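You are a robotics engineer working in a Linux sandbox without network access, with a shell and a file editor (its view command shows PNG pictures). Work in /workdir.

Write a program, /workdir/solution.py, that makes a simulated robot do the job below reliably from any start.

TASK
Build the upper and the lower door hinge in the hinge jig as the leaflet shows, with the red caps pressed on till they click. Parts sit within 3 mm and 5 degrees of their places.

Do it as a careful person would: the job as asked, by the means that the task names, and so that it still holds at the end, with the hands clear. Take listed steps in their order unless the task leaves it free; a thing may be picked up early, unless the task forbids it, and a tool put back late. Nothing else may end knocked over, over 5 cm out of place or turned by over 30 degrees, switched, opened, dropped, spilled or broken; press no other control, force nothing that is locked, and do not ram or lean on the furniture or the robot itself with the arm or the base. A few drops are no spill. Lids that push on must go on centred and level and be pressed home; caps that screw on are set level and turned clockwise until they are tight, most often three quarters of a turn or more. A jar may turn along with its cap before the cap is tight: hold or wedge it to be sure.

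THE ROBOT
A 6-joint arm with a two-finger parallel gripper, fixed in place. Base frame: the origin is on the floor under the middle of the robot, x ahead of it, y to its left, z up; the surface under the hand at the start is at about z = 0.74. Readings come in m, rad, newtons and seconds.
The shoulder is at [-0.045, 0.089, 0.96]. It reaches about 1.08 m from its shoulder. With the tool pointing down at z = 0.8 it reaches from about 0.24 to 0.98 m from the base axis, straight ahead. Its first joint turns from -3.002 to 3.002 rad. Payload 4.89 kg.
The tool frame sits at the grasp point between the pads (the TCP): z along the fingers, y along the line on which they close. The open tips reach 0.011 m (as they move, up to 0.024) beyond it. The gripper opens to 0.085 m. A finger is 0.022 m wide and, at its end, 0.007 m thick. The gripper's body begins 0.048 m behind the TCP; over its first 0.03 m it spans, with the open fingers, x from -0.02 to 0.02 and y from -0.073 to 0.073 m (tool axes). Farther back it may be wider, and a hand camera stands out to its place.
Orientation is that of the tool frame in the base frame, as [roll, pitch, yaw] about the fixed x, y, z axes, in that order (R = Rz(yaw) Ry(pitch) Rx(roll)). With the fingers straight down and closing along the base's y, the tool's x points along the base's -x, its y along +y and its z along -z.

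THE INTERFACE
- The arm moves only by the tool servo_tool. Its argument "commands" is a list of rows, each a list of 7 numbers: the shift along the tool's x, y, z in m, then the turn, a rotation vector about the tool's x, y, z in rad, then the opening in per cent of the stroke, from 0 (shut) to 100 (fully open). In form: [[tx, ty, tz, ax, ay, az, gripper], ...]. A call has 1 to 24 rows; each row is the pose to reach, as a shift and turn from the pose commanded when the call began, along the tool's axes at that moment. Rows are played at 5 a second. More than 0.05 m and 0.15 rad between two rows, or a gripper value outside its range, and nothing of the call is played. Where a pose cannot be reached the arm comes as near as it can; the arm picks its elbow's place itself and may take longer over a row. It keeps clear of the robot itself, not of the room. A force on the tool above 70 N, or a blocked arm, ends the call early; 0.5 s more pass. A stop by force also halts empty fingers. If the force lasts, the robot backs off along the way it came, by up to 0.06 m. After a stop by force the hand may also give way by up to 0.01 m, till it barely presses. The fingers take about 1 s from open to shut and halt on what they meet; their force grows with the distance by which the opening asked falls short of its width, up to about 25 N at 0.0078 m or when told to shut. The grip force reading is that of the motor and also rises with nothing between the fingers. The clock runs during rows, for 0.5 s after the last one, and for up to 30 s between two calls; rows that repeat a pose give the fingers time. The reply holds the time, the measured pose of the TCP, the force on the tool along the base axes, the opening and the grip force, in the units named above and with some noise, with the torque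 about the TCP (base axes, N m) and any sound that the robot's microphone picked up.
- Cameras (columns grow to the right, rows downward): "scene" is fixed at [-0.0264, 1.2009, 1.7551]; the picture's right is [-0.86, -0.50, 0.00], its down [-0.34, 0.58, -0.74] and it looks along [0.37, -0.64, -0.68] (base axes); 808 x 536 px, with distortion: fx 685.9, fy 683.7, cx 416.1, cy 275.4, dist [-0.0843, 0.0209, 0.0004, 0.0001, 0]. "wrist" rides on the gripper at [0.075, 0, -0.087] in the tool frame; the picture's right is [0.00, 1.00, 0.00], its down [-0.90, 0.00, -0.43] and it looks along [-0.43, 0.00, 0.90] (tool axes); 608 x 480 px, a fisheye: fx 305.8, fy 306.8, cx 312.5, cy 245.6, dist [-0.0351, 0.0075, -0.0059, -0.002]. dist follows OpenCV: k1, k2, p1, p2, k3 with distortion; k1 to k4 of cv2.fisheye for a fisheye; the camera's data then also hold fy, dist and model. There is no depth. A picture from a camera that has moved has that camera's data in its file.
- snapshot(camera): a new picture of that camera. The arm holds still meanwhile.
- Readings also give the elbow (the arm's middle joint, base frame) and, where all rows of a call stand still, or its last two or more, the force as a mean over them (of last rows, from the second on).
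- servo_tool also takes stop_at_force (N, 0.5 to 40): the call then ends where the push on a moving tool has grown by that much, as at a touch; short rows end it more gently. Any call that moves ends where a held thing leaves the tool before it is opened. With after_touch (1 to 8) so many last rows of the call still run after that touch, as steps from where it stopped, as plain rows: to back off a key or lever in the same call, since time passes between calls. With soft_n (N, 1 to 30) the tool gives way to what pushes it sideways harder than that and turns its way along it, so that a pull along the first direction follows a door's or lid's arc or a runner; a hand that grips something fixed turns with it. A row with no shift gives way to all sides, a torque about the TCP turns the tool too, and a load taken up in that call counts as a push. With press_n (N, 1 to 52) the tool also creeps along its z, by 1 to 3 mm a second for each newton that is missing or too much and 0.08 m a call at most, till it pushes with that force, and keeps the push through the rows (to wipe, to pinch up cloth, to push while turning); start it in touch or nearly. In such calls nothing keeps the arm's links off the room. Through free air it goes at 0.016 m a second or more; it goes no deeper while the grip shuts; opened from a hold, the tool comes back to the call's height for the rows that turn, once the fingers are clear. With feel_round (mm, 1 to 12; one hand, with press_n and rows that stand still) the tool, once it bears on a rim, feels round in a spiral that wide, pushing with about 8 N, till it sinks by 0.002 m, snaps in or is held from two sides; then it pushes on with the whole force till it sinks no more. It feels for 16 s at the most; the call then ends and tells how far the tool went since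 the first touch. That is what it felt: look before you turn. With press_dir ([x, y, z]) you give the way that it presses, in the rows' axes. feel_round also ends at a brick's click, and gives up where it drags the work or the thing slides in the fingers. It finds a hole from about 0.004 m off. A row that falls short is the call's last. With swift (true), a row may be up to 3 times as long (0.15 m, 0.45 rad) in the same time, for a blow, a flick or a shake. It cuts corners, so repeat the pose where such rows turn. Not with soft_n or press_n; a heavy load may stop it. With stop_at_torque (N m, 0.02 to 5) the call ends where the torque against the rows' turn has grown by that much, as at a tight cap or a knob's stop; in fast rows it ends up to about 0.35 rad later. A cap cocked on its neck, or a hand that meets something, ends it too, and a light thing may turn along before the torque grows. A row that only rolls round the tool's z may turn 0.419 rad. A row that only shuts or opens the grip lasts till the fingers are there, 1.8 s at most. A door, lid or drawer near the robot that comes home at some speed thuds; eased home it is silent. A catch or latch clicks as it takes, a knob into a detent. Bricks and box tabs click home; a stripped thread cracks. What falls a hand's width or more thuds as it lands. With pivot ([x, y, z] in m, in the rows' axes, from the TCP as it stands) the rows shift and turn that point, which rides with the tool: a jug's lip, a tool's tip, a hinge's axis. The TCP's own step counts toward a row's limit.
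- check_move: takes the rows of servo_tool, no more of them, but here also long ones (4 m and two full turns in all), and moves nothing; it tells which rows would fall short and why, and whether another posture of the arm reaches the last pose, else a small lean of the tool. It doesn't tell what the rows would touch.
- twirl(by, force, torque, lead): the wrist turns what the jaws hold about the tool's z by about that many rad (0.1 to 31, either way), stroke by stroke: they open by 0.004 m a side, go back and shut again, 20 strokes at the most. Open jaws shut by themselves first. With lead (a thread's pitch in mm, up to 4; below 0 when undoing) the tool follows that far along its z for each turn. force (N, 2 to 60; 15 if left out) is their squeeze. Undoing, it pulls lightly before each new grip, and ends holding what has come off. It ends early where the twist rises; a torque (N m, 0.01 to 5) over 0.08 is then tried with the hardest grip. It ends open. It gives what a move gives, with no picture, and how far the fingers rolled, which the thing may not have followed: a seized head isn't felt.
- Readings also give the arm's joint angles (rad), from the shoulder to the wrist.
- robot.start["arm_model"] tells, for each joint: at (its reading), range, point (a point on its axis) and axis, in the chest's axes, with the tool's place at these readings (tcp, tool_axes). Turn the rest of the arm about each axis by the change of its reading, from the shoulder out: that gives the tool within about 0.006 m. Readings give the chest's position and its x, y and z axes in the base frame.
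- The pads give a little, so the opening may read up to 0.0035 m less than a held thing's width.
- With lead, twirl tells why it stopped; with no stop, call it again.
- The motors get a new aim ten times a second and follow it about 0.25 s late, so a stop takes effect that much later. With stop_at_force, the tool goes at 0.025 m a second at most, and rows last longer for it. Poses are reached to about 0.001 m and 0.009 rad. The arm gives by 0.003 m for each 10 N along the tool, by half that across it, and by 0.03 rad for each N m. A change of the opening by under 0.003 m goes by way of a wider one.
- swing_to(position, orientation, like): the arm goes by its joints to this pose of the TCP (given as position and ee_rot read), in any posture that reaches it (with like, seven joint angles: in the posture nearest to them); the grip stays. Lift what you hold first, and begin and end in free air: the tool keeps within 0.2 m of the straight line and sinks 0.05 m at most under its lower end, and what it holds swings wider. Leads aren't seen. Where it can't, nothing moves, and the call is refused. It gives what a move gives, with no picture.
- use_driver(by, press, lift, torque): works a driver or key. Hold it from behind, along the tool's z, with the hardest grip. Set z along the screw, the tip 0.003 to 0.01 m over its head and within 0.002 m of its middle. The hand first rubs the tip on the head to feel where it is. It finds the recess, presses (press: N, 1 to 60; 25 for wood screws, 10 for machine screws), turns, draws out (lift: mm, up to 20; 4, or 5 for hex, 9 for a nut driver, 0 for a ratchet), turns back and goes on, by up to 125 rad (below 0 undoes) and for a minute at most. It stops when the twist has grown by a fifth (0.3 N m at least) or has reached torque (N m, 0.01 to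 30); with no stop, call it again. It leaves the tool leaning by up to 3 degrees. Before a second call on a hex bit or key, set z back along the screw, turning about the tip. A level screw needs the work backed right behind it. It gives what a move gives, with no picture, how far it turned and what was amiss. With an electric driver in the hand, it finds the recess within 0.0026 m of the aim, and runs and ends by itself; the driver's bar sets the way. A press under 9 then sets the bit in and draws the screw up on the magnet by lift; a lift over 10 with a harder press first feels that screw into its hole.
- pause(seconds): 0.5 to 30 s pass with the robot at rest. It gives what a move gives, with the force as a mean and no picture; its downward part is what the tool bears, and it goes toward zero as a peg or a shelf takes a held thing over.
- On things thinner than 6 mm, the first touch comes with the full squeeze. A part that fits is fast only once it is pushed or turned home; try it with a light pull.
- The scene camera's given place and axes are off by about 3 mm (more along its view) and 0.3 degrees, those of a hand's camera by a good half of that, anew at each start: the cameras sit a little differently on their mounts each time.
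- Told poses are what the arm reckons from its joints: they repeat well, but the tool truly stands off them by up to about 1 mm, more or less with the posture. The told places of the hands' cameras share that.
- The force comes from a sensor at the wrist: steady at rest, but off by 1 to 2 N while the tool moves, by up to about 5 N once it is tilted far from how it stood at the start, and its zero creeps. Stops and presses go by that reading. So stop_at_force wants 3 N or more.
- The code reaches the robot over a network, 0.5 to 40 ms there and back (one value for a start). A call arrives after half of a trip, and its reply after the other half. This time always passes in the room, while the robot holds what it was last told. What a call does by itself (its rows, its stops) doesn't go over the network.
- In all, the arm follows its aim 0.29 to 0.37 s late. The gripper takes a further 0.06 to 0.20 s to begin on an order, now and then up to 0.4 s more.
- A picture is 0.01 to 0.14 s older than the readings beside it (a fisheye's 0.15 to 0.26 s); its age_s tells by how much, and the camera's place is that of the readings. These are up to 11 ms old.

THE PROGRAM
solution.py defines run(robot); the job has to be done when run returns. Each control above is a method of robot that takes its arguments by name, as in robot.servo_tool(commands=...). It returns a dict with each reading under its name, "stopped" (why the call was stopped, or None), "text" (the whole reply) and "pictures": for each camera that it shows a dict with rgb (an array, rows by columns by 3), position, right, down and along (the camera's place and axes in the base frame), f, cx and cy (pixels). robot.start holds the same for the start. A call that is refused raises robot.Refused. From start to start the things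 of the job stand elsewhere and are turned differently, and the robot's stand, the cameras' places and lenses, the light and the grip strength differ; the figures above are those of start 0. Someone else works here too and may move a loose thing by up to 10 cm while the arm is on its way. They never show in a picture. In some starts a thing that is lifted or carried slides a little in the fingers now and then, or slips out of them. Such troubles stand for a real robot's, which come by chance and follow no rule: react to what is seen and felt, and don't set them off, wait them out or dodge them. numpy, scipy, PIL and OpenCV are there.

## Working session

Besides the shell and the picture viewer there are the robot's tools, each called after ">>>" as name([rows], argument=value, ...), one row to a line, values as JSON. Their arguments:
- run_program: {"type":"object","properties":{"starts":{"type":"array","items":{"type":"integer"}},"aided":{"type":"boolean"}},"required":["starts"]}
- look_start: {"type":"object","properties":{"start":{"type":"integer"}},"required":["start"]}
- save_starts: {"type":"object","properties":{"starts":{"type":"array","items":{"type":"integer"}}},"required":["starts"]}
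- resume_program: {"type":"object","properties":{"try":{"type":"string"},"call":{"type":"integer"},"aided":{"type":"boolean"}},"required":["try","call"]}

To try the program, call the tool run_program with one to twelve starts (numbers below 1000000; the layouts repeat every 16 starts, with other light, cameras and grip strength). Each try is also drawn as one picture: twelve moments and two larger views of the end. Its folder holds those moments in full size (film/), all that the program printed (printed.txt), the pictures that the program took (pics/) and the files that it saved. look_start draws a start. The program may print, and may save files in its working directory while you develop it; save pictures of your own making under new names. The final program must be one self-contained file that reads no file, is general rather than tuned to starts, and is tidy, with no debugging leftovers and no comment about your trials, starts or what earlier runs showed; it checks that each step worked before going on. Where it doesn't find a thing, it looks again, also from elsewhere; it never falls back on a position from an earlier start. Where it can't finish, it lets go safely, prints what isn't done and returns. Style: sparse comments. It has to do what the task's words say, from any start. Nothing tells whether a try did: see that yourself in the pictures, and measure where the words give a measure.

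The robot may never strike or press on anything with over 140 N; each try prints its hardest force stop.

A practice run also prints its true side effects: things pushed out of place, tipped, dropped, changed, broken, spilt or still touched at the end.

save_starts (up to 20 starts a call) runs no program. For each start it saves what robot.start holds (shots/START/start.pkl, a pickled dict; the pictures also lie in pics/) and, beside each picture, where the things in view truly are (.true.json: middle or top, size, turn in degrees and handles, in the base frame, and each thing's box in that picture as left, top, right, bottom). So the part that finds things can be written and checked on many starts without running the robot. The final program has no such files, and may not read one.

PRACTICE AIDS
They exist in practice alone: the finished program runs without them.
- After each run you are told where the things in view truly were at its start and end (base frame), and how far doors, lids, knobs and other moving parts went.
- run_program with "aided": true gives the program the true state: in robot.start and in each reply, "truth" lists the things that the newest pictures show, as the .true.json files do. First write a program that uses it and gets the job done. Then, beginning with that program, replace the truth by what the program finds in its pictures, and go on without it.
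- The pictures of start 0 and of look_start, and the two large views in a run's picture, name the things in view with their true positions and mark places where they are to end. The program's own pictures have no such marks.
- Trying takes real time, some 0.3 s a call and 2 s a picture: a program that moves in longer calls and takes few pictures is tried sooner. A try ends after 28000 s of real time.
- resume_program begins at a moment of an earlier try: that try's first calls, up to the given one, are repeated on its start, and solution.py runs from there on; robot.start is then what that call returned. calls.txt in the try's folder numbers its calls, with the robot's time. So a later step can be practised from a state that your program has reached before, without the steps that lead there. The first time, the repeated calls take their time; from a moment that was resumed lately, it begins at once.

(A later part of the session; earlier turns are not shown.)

>>> run_program(starts=[184,185,186,187,188,189,190,191])

```text
start 184: the program ran to its end; ended at 445 s after 253 calls; force stops 0; side effects: none; picture: runs/030_start184/film.png
truly, at the start (base frame, m): hinge pin middle [0.87, 0.143, 0.777], turned -175.0 degrees; short hinge bracket middle [0.871, -0.113, 0.76], turned -37.0 degrees; short hinge leaf middle [0.827, -0.226, 0.758], turned 176.0 degrees; flanged bush middle [0.757, 0.485, 0.748], turned -147.0 degrees; flanged bush middle [0.705, 0.309, 0.758], turned -90.0 degrees; nylon washer middle [0.77, 0.413, 0.761], turned -90.0 degrees; hinge pin middle [0.866, 0.245, 0.787], turned 16.0 degrees; long hinge bracket middle [0.808, -0.397, 0.76], turned -36.0 degrees; long hinge leaf middle [0.582, -0.388, 0.758], turned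 -24.0 degrees; flanged bush middle [0.559, 0.231, 0.748], turned 172.0 degrees; flanged bush middle [0.705, 0.257, 0.758], turned -90.0 degrees; nylon washer middle [0.77, 0.361, 0.761], turned -90.0 degrees; red locking cap middle [0.627, 0.235, 0.748], turned 99.0 degrees; red locking cap middle [0.609, 0.126, 0.748], turned 19.0 degrees
truly, at the end (base frame, m): short hinge bracket middle [0.745, 0.14, 0.78], turned -89.0 degrees; short hinge leaf middle [0.73, 0.125, 0.802], turned -180.0 degrees; nylon washer middle [0.73, 0.005, 0.816], turned -120.0 degrees; long hinge bracket middle [0.755, 0.004, 0.78], turned -90.0 degrees; long hinge leaf middle [0.73, -0.02, 0.802], turned 180.0 degrees; nylon washer middle [0.73, 0.14, 0.816], turned -106.0 degrees; red locking cap middle [0.73, 0.005, 0.827], turned 83.0 degrees; red locking cap middle [0.73, 0.14, 0.827], turned 19.0 degrees; leaflet middle [1.064, -0.011, 0.873], turned -90.0 degrees; peg board middle [0.77, 0.335, 0.753], turned -90.0 degrees
Both hinges are built.

start 185: the program ran to its end; ended at 468 s after 266 calls; force stops 0; side effects: none; picture: runs/030_start185/film.png
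truly, at the start (base frame, m): hinge pin middle [0.758, 0.015, 0.777], turned -68.0 degrees; short hinge bracket middle [0.712, -0.243, 0.76], turned 121.0 degrees; short hinge leaf middle [0.639, -0.154, 0.758], turned -66.0 degrees; flanged bush middle [0.762, 0.54, 0.748], turned 54.0 degrees; flanged bush middle [0.618, 0.34, 0.758], turned -86.0 degrees; nylon washer middle [0.676, 0.448, 0.761], turned -86.0 degrees; hinge pin middle [0.376, 0.351, 0.777], turned 37.0 degrees; long hinge bracket middle [0.875, -0.189, 0.76], turned 18.0 degrees; long hinge leaf middle [0.455, -0.303, 0.758], turned -46.0 degrees; flanged bush middle [0.533, 0.124, 0.748], turned -2.0 degrees; flanged bush middle [0.622, 0.288, 0.758], turned -86.0 degrees; nylon washer middle [0.68, 0.396, 0.761], turned -86.0 degrees; red locking cap middle [0.756, 0.1, 0.748], turned 63.0 degrees; red locking cap middle [0.392, 0.161, 0.748], turned 1.0 degrees
truly, at the end (base frame, m): short hinge bracket middle [0.645, 0.19, 0.78], turned -91.0 degrees; short hinge leaf middle [0.631, 0.175, 0.802], turned 180.0 degrees; nylon washer middle [0.63, 0.055, 0.816], turned -120.0 degrees; long hinge bracket middle [0.655, 0.055, 0.78], turned -90.0 degrees; long hinge leaf middle [0.629, 0.03, 0.802], turned -180.0 degrees; nylon washer middle [0.63, 0.19, 0.816], turned -106.0 degrees; red locking cap middle [0.63, 0.19, 0.827], turned 77.0 degrees; red locking cap middle [0.63, 0.055, 0.827], turned -14.0 degrees; leaflet middle [0.935, 0.107, 0.873], turned -97.0 degrees; peg board middle [0.682, 0.37, 0.753], turned -86.0 degrees
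The bracket of the upper hinge needs another go: it is no longer where it was.
Both hinges are built.

start 186: the program ran to its end; ended at 439 s after 246 calls; force stops 0; side effects: none; picture: runs/030_start186/film.png
truly, at the start (base frame, m): hinge pin middle [0.761, 0.175, 0.777], turned -78.0 degrees; short hinge bracket middle [0.419, 0.166, 0.76], turned -30.0 degrees; short hinge leaf middle [0.538, -0.044, 0.758], turned 165.0 degrees; flanged bush middle [0.799, 0.49, 0.748], turned -168.0 degrees; flanged bush middle [0.548, 0.441, 0.758], turned -94.0 degrees; nylon washer middle [0.621, 0.54, 0.761], turned -94.0 degrees; hinge pin middle [0.752, 0.222, 0.777], turned -58.0 degrees; long hinge bracket middle [0.837, -0.117, 0.76], turned 32.0 degrees; long hinge leaf middle [0.438, 0.004, 0.758], turned -111.0 degrees; flanged bush middle [0.465, 0.599, 0.748], turned 1.0 degrees; flanged bush middle [0.544, 0.389, 0.758], turned -94.0 degrees; nylon washer middle [0.617, 0.488, 0.761], turned -94.0 degrees; red locking cap middle [0.451, 0.271, 0.748], turned -13.0 degrees; red locking cap middle [0.58, 0.628, 0.748], turned 16.0 degrees
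truly, at the end (base frame, m): short hinge bracket middle [0.595, 0.29, 0.78], turned -90.0 degrees; short hinge leaf middle [0.58, 0.275, 0.802], turned -180.0 degrees; nylon washer middle [0.58, 0.155, 0.816], turned -120.0 degrees; long hinge bracket middle [0.605, 0.155, 0.78], turned -90.0 degrees; long hinge leaf middle [0.58, 0.13, 0.802], turned 179.0 degrees; nylon washer middle [0.58, 0.29, 0.816], turned -60.0 degrees; red locking cap middle [0.58, 0.29, 0.827], turned -13.0 degrees; red locking cap middle [0.58, 0.155, 0.827], turned -30.0 degrees; peg board middle [0.615, 0.462, 0.753], turned -94.0 degrees; leaflet middle [0.911, 0.186, 0.873], turned -94.0 degrees
Both hinges are built.

start 187: the program ran to its end; ended at 430 s after 249 calls; force stops 0; side effects: none; picture: runs/030_start187/film.png
truly, at the start (base frame, m): hinge pin middle [0.725, 0.251, 0.777], turned 28.0 degrees; short hinge bracket middle [0.736, -0.109, 0.76], turned 155.0 degrees; short hinge leaf middle [0.438, 0.204, 0.758], turned 27.0 degrees; flanged bush middle [0.464, 0.54, 0.748], turned 27.0 degrees; flanged bush middle [0.555, 0.459, 0.758], turned -90.0 degrees; nylon washer middle [0.62, 0.563, 0.761], turned -90.0 degrees; hinge pin middle [0.75, 0.171, 0.777], turned 167.0 degrees; long hinge bracket middle [0.635, -0.168, 0.76], turned 19.0 degrees; long hinge leaf middle [0.708, 0.04, 0.758], turned -45.0 degrees; flanged bush middle [0.578, 0.594, 0.758], turned -46.0 degrees; flanged bush middle [0.555, 0.407, 0.758], turned -90.0 degrees; nylon washer middle [0.62, 0.511, 0.761], turned -90.0 degrees; red locking cap middle [0.756, 0.426, 0.748], turned 26.0 degrees; red locking cap middle [0.466, 0.312, 0.748], turned 39.0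 degrees; peg board middle [0.62, 0.485, 0.753], turned -90.0 degrees
truly, at the end (base frame, m): short hinge bracket middle [0.595, 0.29, 0.78], turned -90.0 degrees; short hinge leaf middle [0.581, 0.275, 0.802], turned 179.0 degrees; nylon washer middle [0.58, 0.155, 0.816], turned -120.0 degrees; long hinge bracket middle [0.605, 0.155, 0.78], turned -90.0 degrees; long hinge leaf middle [0.58, 0.131, 0.802], turned -180.0 degrees; nylon washer middle [0.581, 0.29, 0.816], turned -106.0 degrees; red locking cap middle [0.58, 0.155, 0.827], turned 10.0 degrees; red locking cap middle [0.58, 0.29, 0.827], turned 37.0 degrees; leaflet middle [0.899, 0.269, 0.873], turned -88.0 degrees; peg board middle [0.62, 0.485, 0.753], turned -90.0 degrees
Both hinges are built.

start 188: the program ran to its end; ended at 469 s after 256 calls; force stops 0; side effects: none; picture: runs/030_start188/film.png
truly, at the start (base frame, m): hinge pin middle [0.406, 0.549, 0.777], turned 167.0 degrees; short hinge bracket middle [0.635, -0.111, 0.76], turned -23.0 degrees; short hinge leaf middle [0.715, -0.016, 0.758], turned 34.0 degrees; flanged bush middle [0.847, 0.382, 0.748], turned -137.0 degrees; flanged bush middle [0.578, 0.458, 0.758], turned -91.0 degrees; nylon washer middle [0.645, 0.561, 0.761], turned -91.0 degrees; hinge pin middle [0.687, 0.478, 0.787], turned -44.0 degrees; long hinge bracket middle [0.421, 0.012, 0.76], turned -109.0 degrees; long hinge leaf middle [0.608, -0.237, 0.758], turned 66.0 degrees; flanged bush middle [0.442, 0.236, 0.748], turned 1.0 degrees; flanged bush middle [0.577, 0.406, 0.758], turned -91.0 degrees; nylon washer middle [0.644, 0.509, 0.761], turned -91.0 degrees; red locking cap middle [0.444, 0.461, 0.748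], turned -26.0 degrees; red locking cap middle [0.738, 0.33, 0.748], turned 166.0 degrees; leaflet middle [0.892, 0.086, 0.873], turned -96.0 degrees
truly, at the end (base frame, m): short hinge bracket middle [0.595, 0.29, 0.78], turned -91.0 degrees; short hinge leaf middle [0.58, 0.275, 0.802], turned 180.0 degrees; nylon washer middle [0.58, 0.155, 0.816], turned -135.0 degrees; long hinge bracket middle [0.605, 0.155, 0.78], turned -90.0 degrees; long hinge leaf middle [0.58, 0.13, 0.802], turned -180.0 degrees; nylon washer middle [0.58, 0.29, 0.816], turned -105.0 degrees; red locking cap middle [0.58, 0.155, 0.827], turned -69.0 degrees; red locking cap middle [0.58, 0.29, 0.827], turned 165.0 degrees; peg board middle [0.644, 0.483, 0.753], turned -91.0 degrees; leaflet middle [0.892, 0.086, 0.873], turned -96.0 degrees
The cap of the lower hinge needs another go: it is no longer where it was.
Both hinges are built.

start 189: the program ran to its end; ended at 463 s after 248 calls; force stops 0; side effects: none; picture: runs/030_start189/film.png
truly, at the start (base frame, m): hinge pin middle [0.808, 0.372, 0.777], turned -86.0 degrees; short hinge bracket middle [0.536, -0.187, 0.76], turned -41.0 degrees; short hinge leaf middle [0.617, -0.326, 0.758], turned 167.0 degrees; flanged bush middle [0.463, 0.11, 0.748], turned 90.0 degrees; flanged bush middle [0.548, 0.348, 0.758], turned -93.0 degrees; nylon washer middle [0.619, 0.449, 0.761], turned -93.0 degrees; hinge pin middle [0.708, 0.066, 0.777], turned -145.0 degrees; long hinge bracket middle [0.774, -0.185, 0.76], turned 44.0 degrees; long hinge leaf middle [0.387, 0.006, 0.758], turned 128.0 degrees; flanged bush middle [0.419, 0.361, 0.748], turned 129.0 degrees; flanged bush middle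 [0.546, 0.296, 0.758], turned -93.0 degrees; nylon washer middle [0.616, 0.397, 0.761], turned -93.0 degrees; red locking cap middle [0.607, 0.297, 0.758], turned -24.0 degrees; red locking cap middle [0.72, 0.184, 0.748], turned -114.0 degrees
truly, at the end (base frame, m): short hinge bracket middle [0.595, 0.19, 0.78], turned -90.0 degrees; short hinge leaf middle [0.58, 0.175, 0.802], turned 179.0 degrees; nylon washer middle [0.58, 0.055, 0.816], turned -136.0 degrees; long hinge bracket middle [0.605, 0.055, 0.78], turned -90.0 degrees; long hinge leaf middle [0.581, 0.03, 0.802], turned -180.0 degrees; nylon washer middle [0.58, 0.19, 0.816], turned -120.0 degrees; red locking cap middle [0.58, 0.055, 0.827], turned -53.0 degrees; red locking cap middle [0.58, 0.19, 0.827], turned -114.0 degrees; leaflet middle [0.876, 0.12, 0.873], turned -91.0 degrees; peg board middle [0.615, 0.371, 0.753], turned -93.0 degrees
Both hinges are built.

start 190: the program ran to its end; ended at 435 s after 251 calls; force stops 0; side effects: none; picture: runs/030_start190/film.png
truly, at the start (base frame, m): hinge pin middle [0.38, 0.204, 0.777], turned -137.0 degrees; short hinge bracket middle [0.704, 0.245, 0.76], turned -51.0 degrees; short hinge leaf middle [0.609, -0.087, 0.758], turned 85.0 degrees; flanged bush middle [0.389, 0.296, 0.748], turned 18.0 degrees; flanged bush middle [0.555, 0.459, 0.758], turned -90.0 degrees; nylon washer middle [0.62, 0.563, 0.761], turned -90.0 degrees; hinge pin middle [0.46, 0.297, 0.777], turned 168.0 degrees; long hinge bracket middle [0.473, 0.139, 0.76], turned 5.0 degrees; long hinge leaf middle [0.831, -0.125, 0.758], turned 13.0 degrees; flanged bush middle [0.381, 0.425, 0.748], turned -143.0 degrees;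 flanged bush middle [0.555, 0.407, 0.758], turned -90.0 degrees; nylon washer middle [0.62, 0.511, 0.761], turned -90.0 degrees; red locking cap middle [0.736, 0.318, 0.748], turned 140.0 degrees; red locking cap middle [0.417, 0.364, 0.748], turned -131.0 degrees
truly, at the end (base frame, m): short hinge bracket middle [0.595, 0.29, 0.78], turned -90.0 degrees; short hinge leaf middle [0.58, 0.275, 0.802], turned -180.0 degrees; nylon washer middle [0.58, 0.155, 0.816], turned -119.0 degrees; long hinge bracket middle [0.605, 0.155, 0.78], turned -90.0 degrees; long hinge leaf middle [0.58, 0.13, 0.802], turned 179.0 degrees; nylon washer middle [0.58, 0.29, 0.816], turned -74.0 degrees; red locking cap middle [0.58, 0.29, 0.827], turned 140.0 degrees; red locking cap middle [0.58, 0.155, 0.827], turned -161.0 degrees; leaflet middle [0.889, 0.267, 0.873], turned -85.0 degrees; peg board middle [0.62, 0.485, 0.753], turned -90.0 degrees
Both hinges are built.

start 191: the program ran to its end; ended at 446 s after 247 calls; force stops 0; side effects: none; picture: runs/030_start191/film.png
truly, at the start (base frame, m): hinge pin middle [0.855, 0.036, 0.787], turned -78.0 degrees; short hinge bracket middle [0.53, -0.499, 0.76], turned 157.0 degrees; short hinge leaf middle [0.594, -0.667, 0.758], turned 137.0 degrees; flanged bush middle [0.585, -0.105, 0.748], turned -160.0 degrees; flanged bush middle [0.788, -0.068, 0.758], turned -135.0 degrees; nylon washer middle [0.907, -0.04, 0.761], turned -135.0 degrees; hinge pin middle [0.873, -0.147, 0.787], turned -157.0 degrees; long hinge bracket middle [0.257, -0.324, 0.76], turned -139.0 degrees; long hinge leaf middle [0.404, -0.351, 0.758], turned 163.0 degrees; flanged bush middle [0.819, 0.005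, 0.758], turned -83.0 degrees; flanged bush middle [0.751, -0.104, 0.758], turned -135.0 degrees; nylon washer middle [0.87, -0.077, 0.761], turned -135.0 degrees; red locking cap middle [0.835, -0.261, 0.748], turned 61.0 degrees; red locking cap middle [1.014, -0.183, 0.748], turned -160.0 degrees
truly, at the end (base frame, m): short hinge bracket middle [0.697, -0.215, 0.78], turned -135.0 degrees; short hinge leaf middle [0.675, -0.216, 0.802], turned 135.0 degrees; nylon washer middle [0.59, -0.3, 0.816], turned 180.0 degrees; long hinge bracket middle [0.608, -0.318, 0.78], turned -135.0 degrees; long hinge leaf middle [0.573, -0.318, 0.802], turned 135.0 degrees; nylon washer middle [0.686, -0.205, 0.816], turned -151.0 degrees; red locking cap middle [0.686, -0.205, 0.827], turned 91.0 degrees; red locking cap middle [0.59, -0.3, 0.827], turned 170.0 degrees; leaflet middle [0.884, -0.47, 0.873], turned -130.0 degrees; peg board middle [0.852, -0.095, 0.753], turned -135.0 degrees
Both hinges are built.
```

```bash
cd /workdir/dev; cat t46.py; python t46.py 029 && cp /workdir/tmp/a.png /workdir/tmp/end029.png; python t46.py 030 && cp /workdir/tmp/a.png /workdir/tmp/end030.png; ls /workdir/runs/029_start176 /workdir/runs/029_start176/film; tail -5 /workdir/runs/029_start176/calls.txt
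```

```text
"""t46.py RUN: last wrist picture of each try, cropped"""
import sys,glob,cv2,numpy as np
ims=[]
for d in sorted(glob.glob(f'/workdir/runs/{int(sys.argv[1]):03d}_*')):
    f=sorted(glob.glob(d+'/pics/*_wrist.png'),key=lambda f:int(f.split('/')[-1].split('_')[0]))[-1]
    im=cv2.imread(f)[::-1,::-1][130:430,160:440]; im=cv2.resize(im,None,fx=1.4,fy=1.4,interpolation=cv2.INTER_CUBIC)
    cv2.putText(im,d.split('start')[-1],(5,20),0,.7,(0,255,255),2); ims.append(im)
while len(ims)%4: ims.append(ims[0]*0)
cv2.imwrite('/workdir/tmp/a.png',np.vstack([np.hstack(ims[i:i+4]) for i in range(0,len(ims),4)]))
/workdir/runs/029_start176:
calls.txt
film
film.png
pics
printed.txt
solution.py

/workdir/runs/029_start176/film:
00_0s.png
01_25s.png
02_55s.png
03_81s.png
04_106s.png
05_138s.png
06_162s.png
07_210s.png
08_265s.png
09_342s.png
10_407s.png
11_490s.png
268 483.7 s servo_tool
269 483.7 s snapshot
270 488.4 s servo_tool
271 488.4 s snapshot
272 489.9 s servo_tool
```

View /workdir/tmp/end029.png

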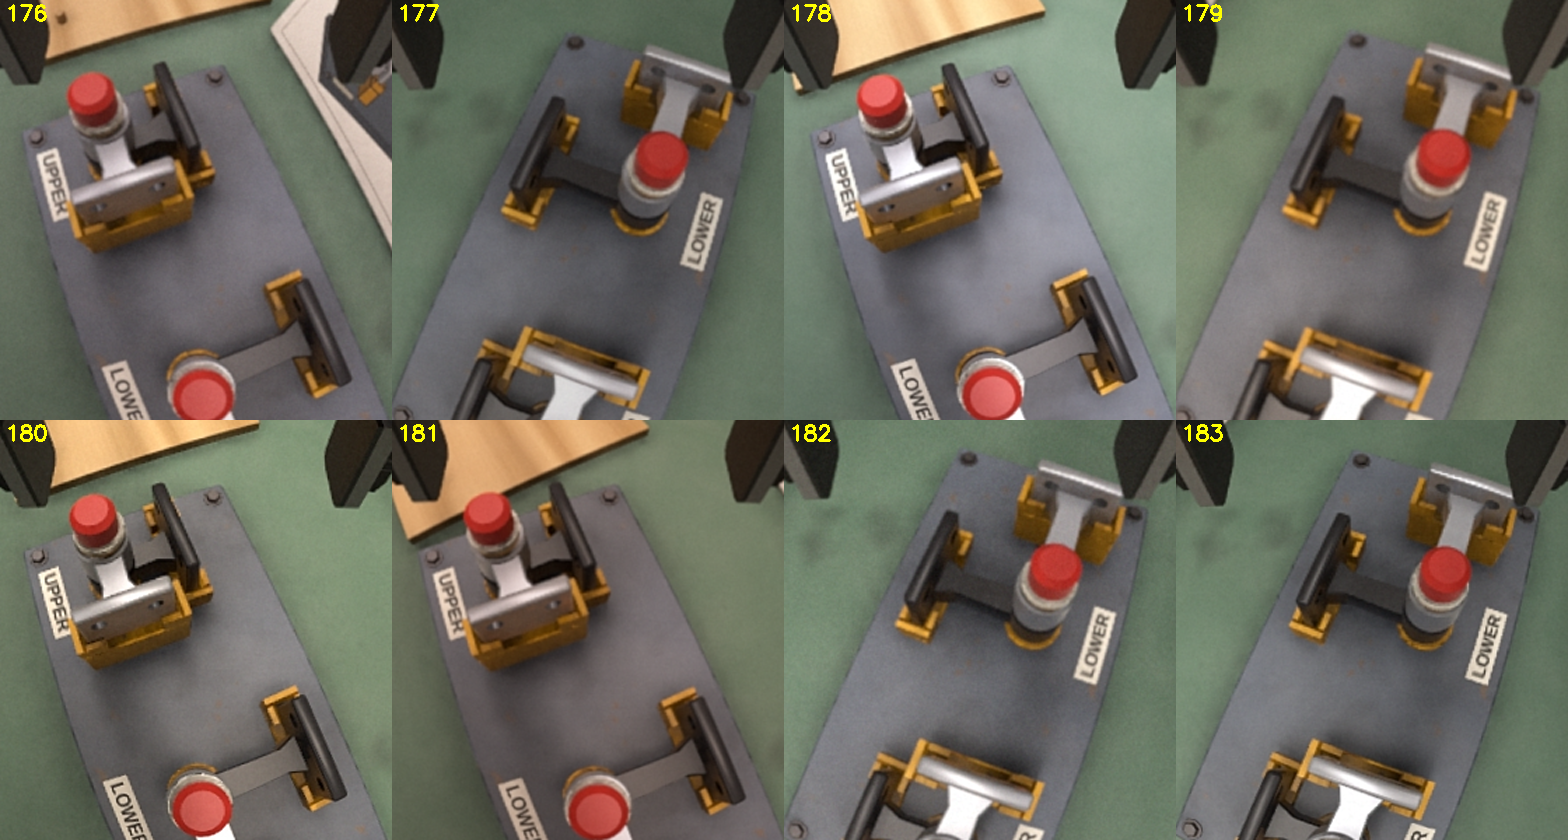

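View /workdir/tmp/end030.png

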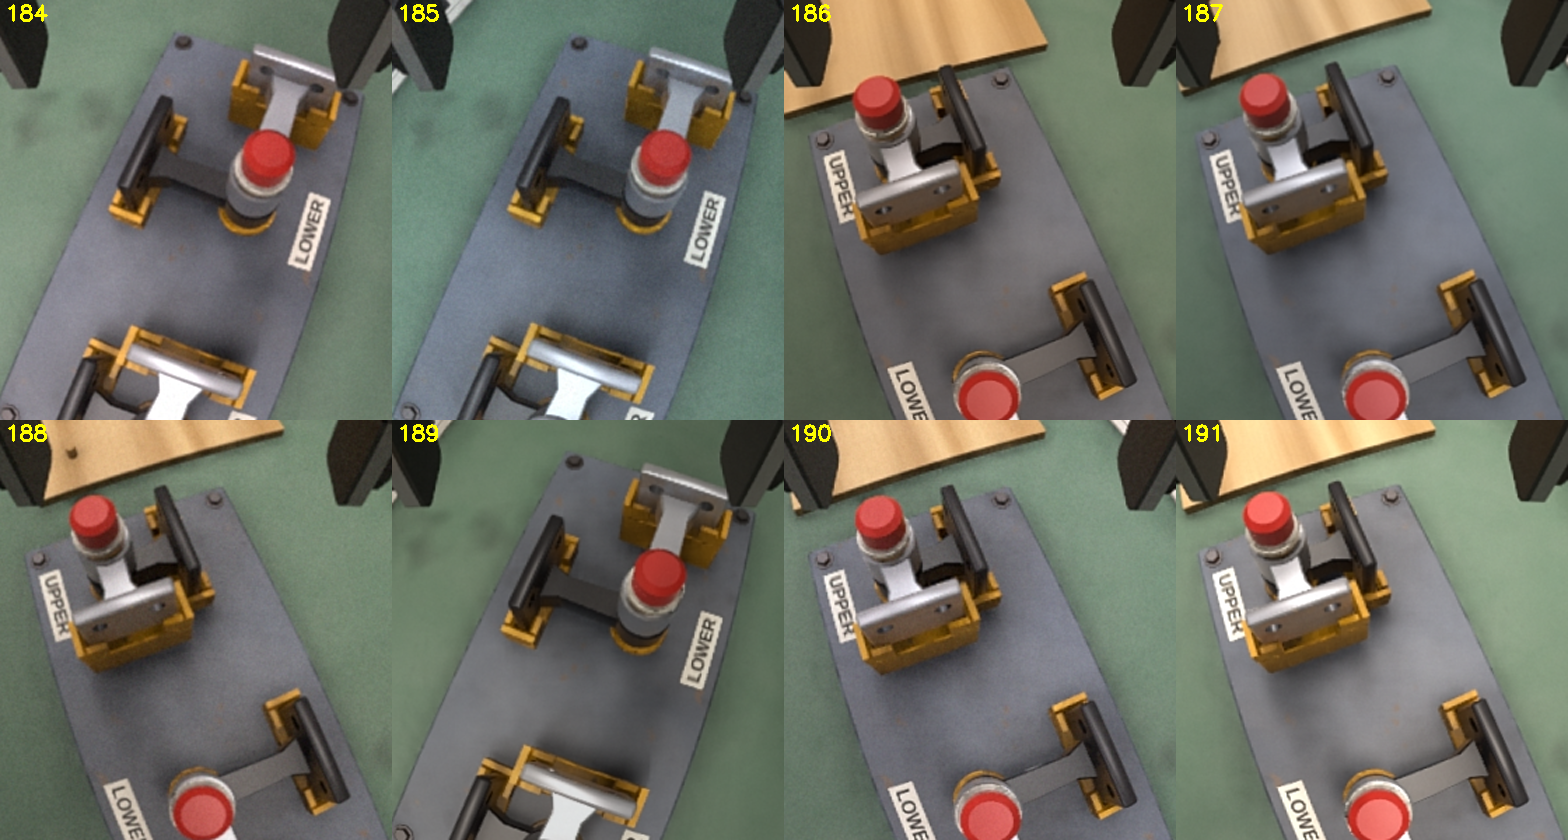

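View /workdir/runs/029_start176/film.png

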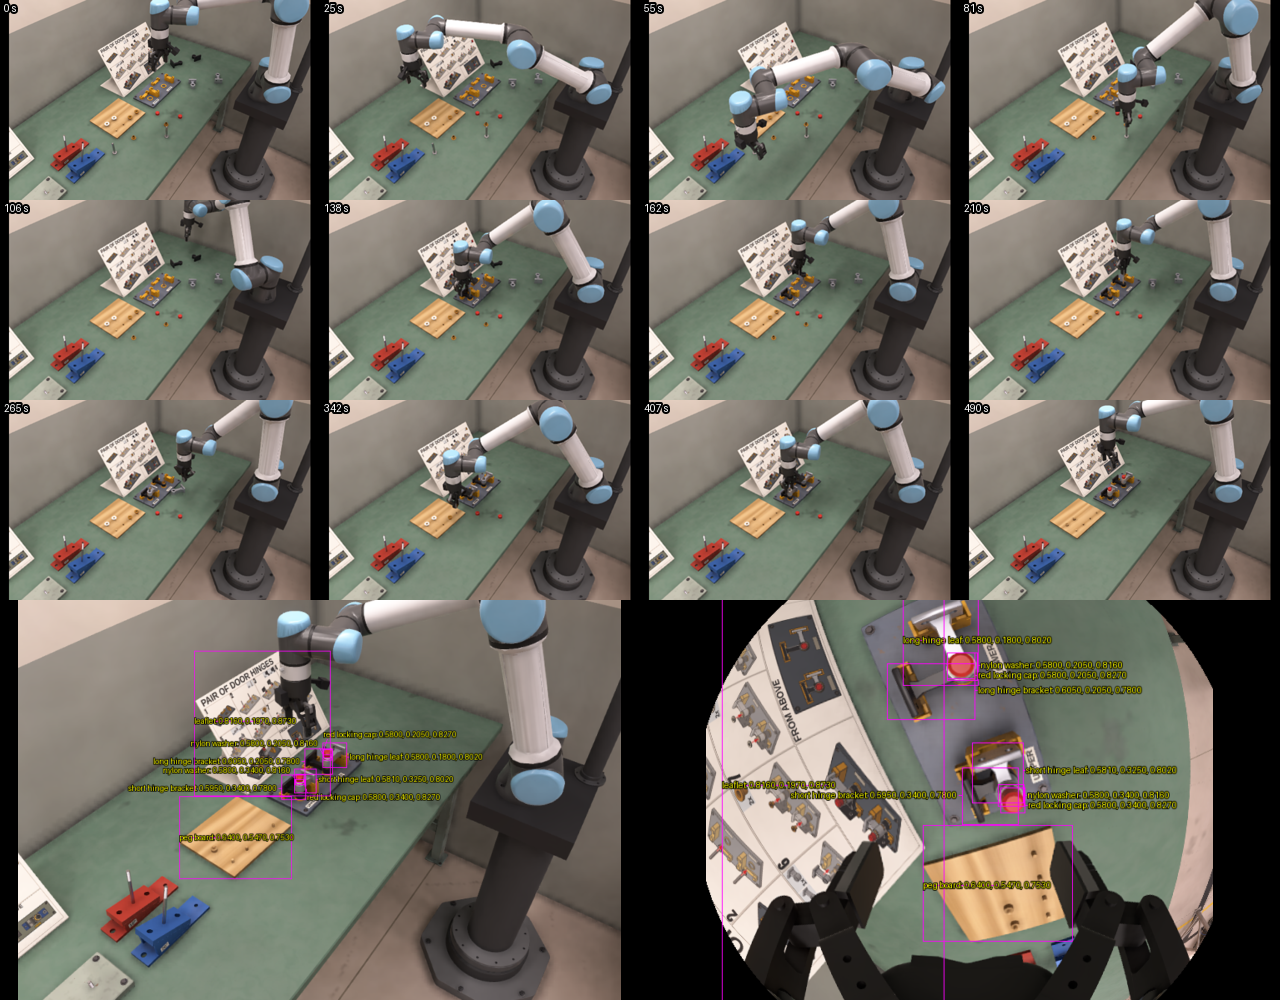

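```bash
cd /workdir; md5sum solution.py runs/029_start176/solution.py runs/030_start191/solution.py; grep -h "another go" runs/029_*/printed.txt runs/030_*/printed.txt | sort | uniq -c; grep -c "Both hinges are built" runs/029_*/printed.txt runs/030_*/printed.txt | cut -d: -f2 | sort | uniq -c; grep -n "#" solution.py | cut -c1-150
```

```text
228a985f942d6432b919f2548a5ff30e  solution.py
228a985f942d6432b919f2548a5ff30e  runs/029_start176/solution.py
228a985f942d6432b919f2548a5ff30e  runs/030_start191/solution.py
      2 The bracket of the upper hinge needs another go: it is no longer where it was.
      1 The bracket of the upper hinge needs another go: it slipped from the fingers.
      1 The cap of the lower hinge needs another go: it is no longer where it was.
      2 The leaf of the lower hinge needs another go: it slipped from the fingers.
     16 1
70:# ---------------------------------------------------------------- shapes (sizes in mm)
224:# ---------------------------------------------------------------- the hand and the arm
377:# ---------------------------------------------------------------- pictures
505:# ---------------------------------------------------------------- the jig, the peg board and the leaflet
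609:# ---------------------------------------------------------------- fitting shapes to the edges in pictures
746:# ---------------------------------------------------------------- the loose parts
748:# A way of resting is named by the direction of the part's own that points down.
920:# The ranges of a part's redness, blueness, shadows and highlights, as logarithms relative to the bench.
1076:# ---------------------------------------------------------------- keeping clear
1200:# ---------------------------------------------------------------- grasps
1449:# ---------------------------------------------------------------- the job
1451:# The leaflet's steps: part, which way up, turn, height of its seat over the jig, how far over that it is let go,
1452:# and how far the fingertips stay over its underside (mm).
1501:    # An empty ring looks like a pin's head, so a pin is told by its shank, seen from aside.
1525:    # ------------------------------------------------------------ moving and looking
1572:    # ------------------------------------------------------------ finding things
1696:    # ------------------------------------------------------------ handling
1845:    # ------------------------------------------------------------ the steps
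```

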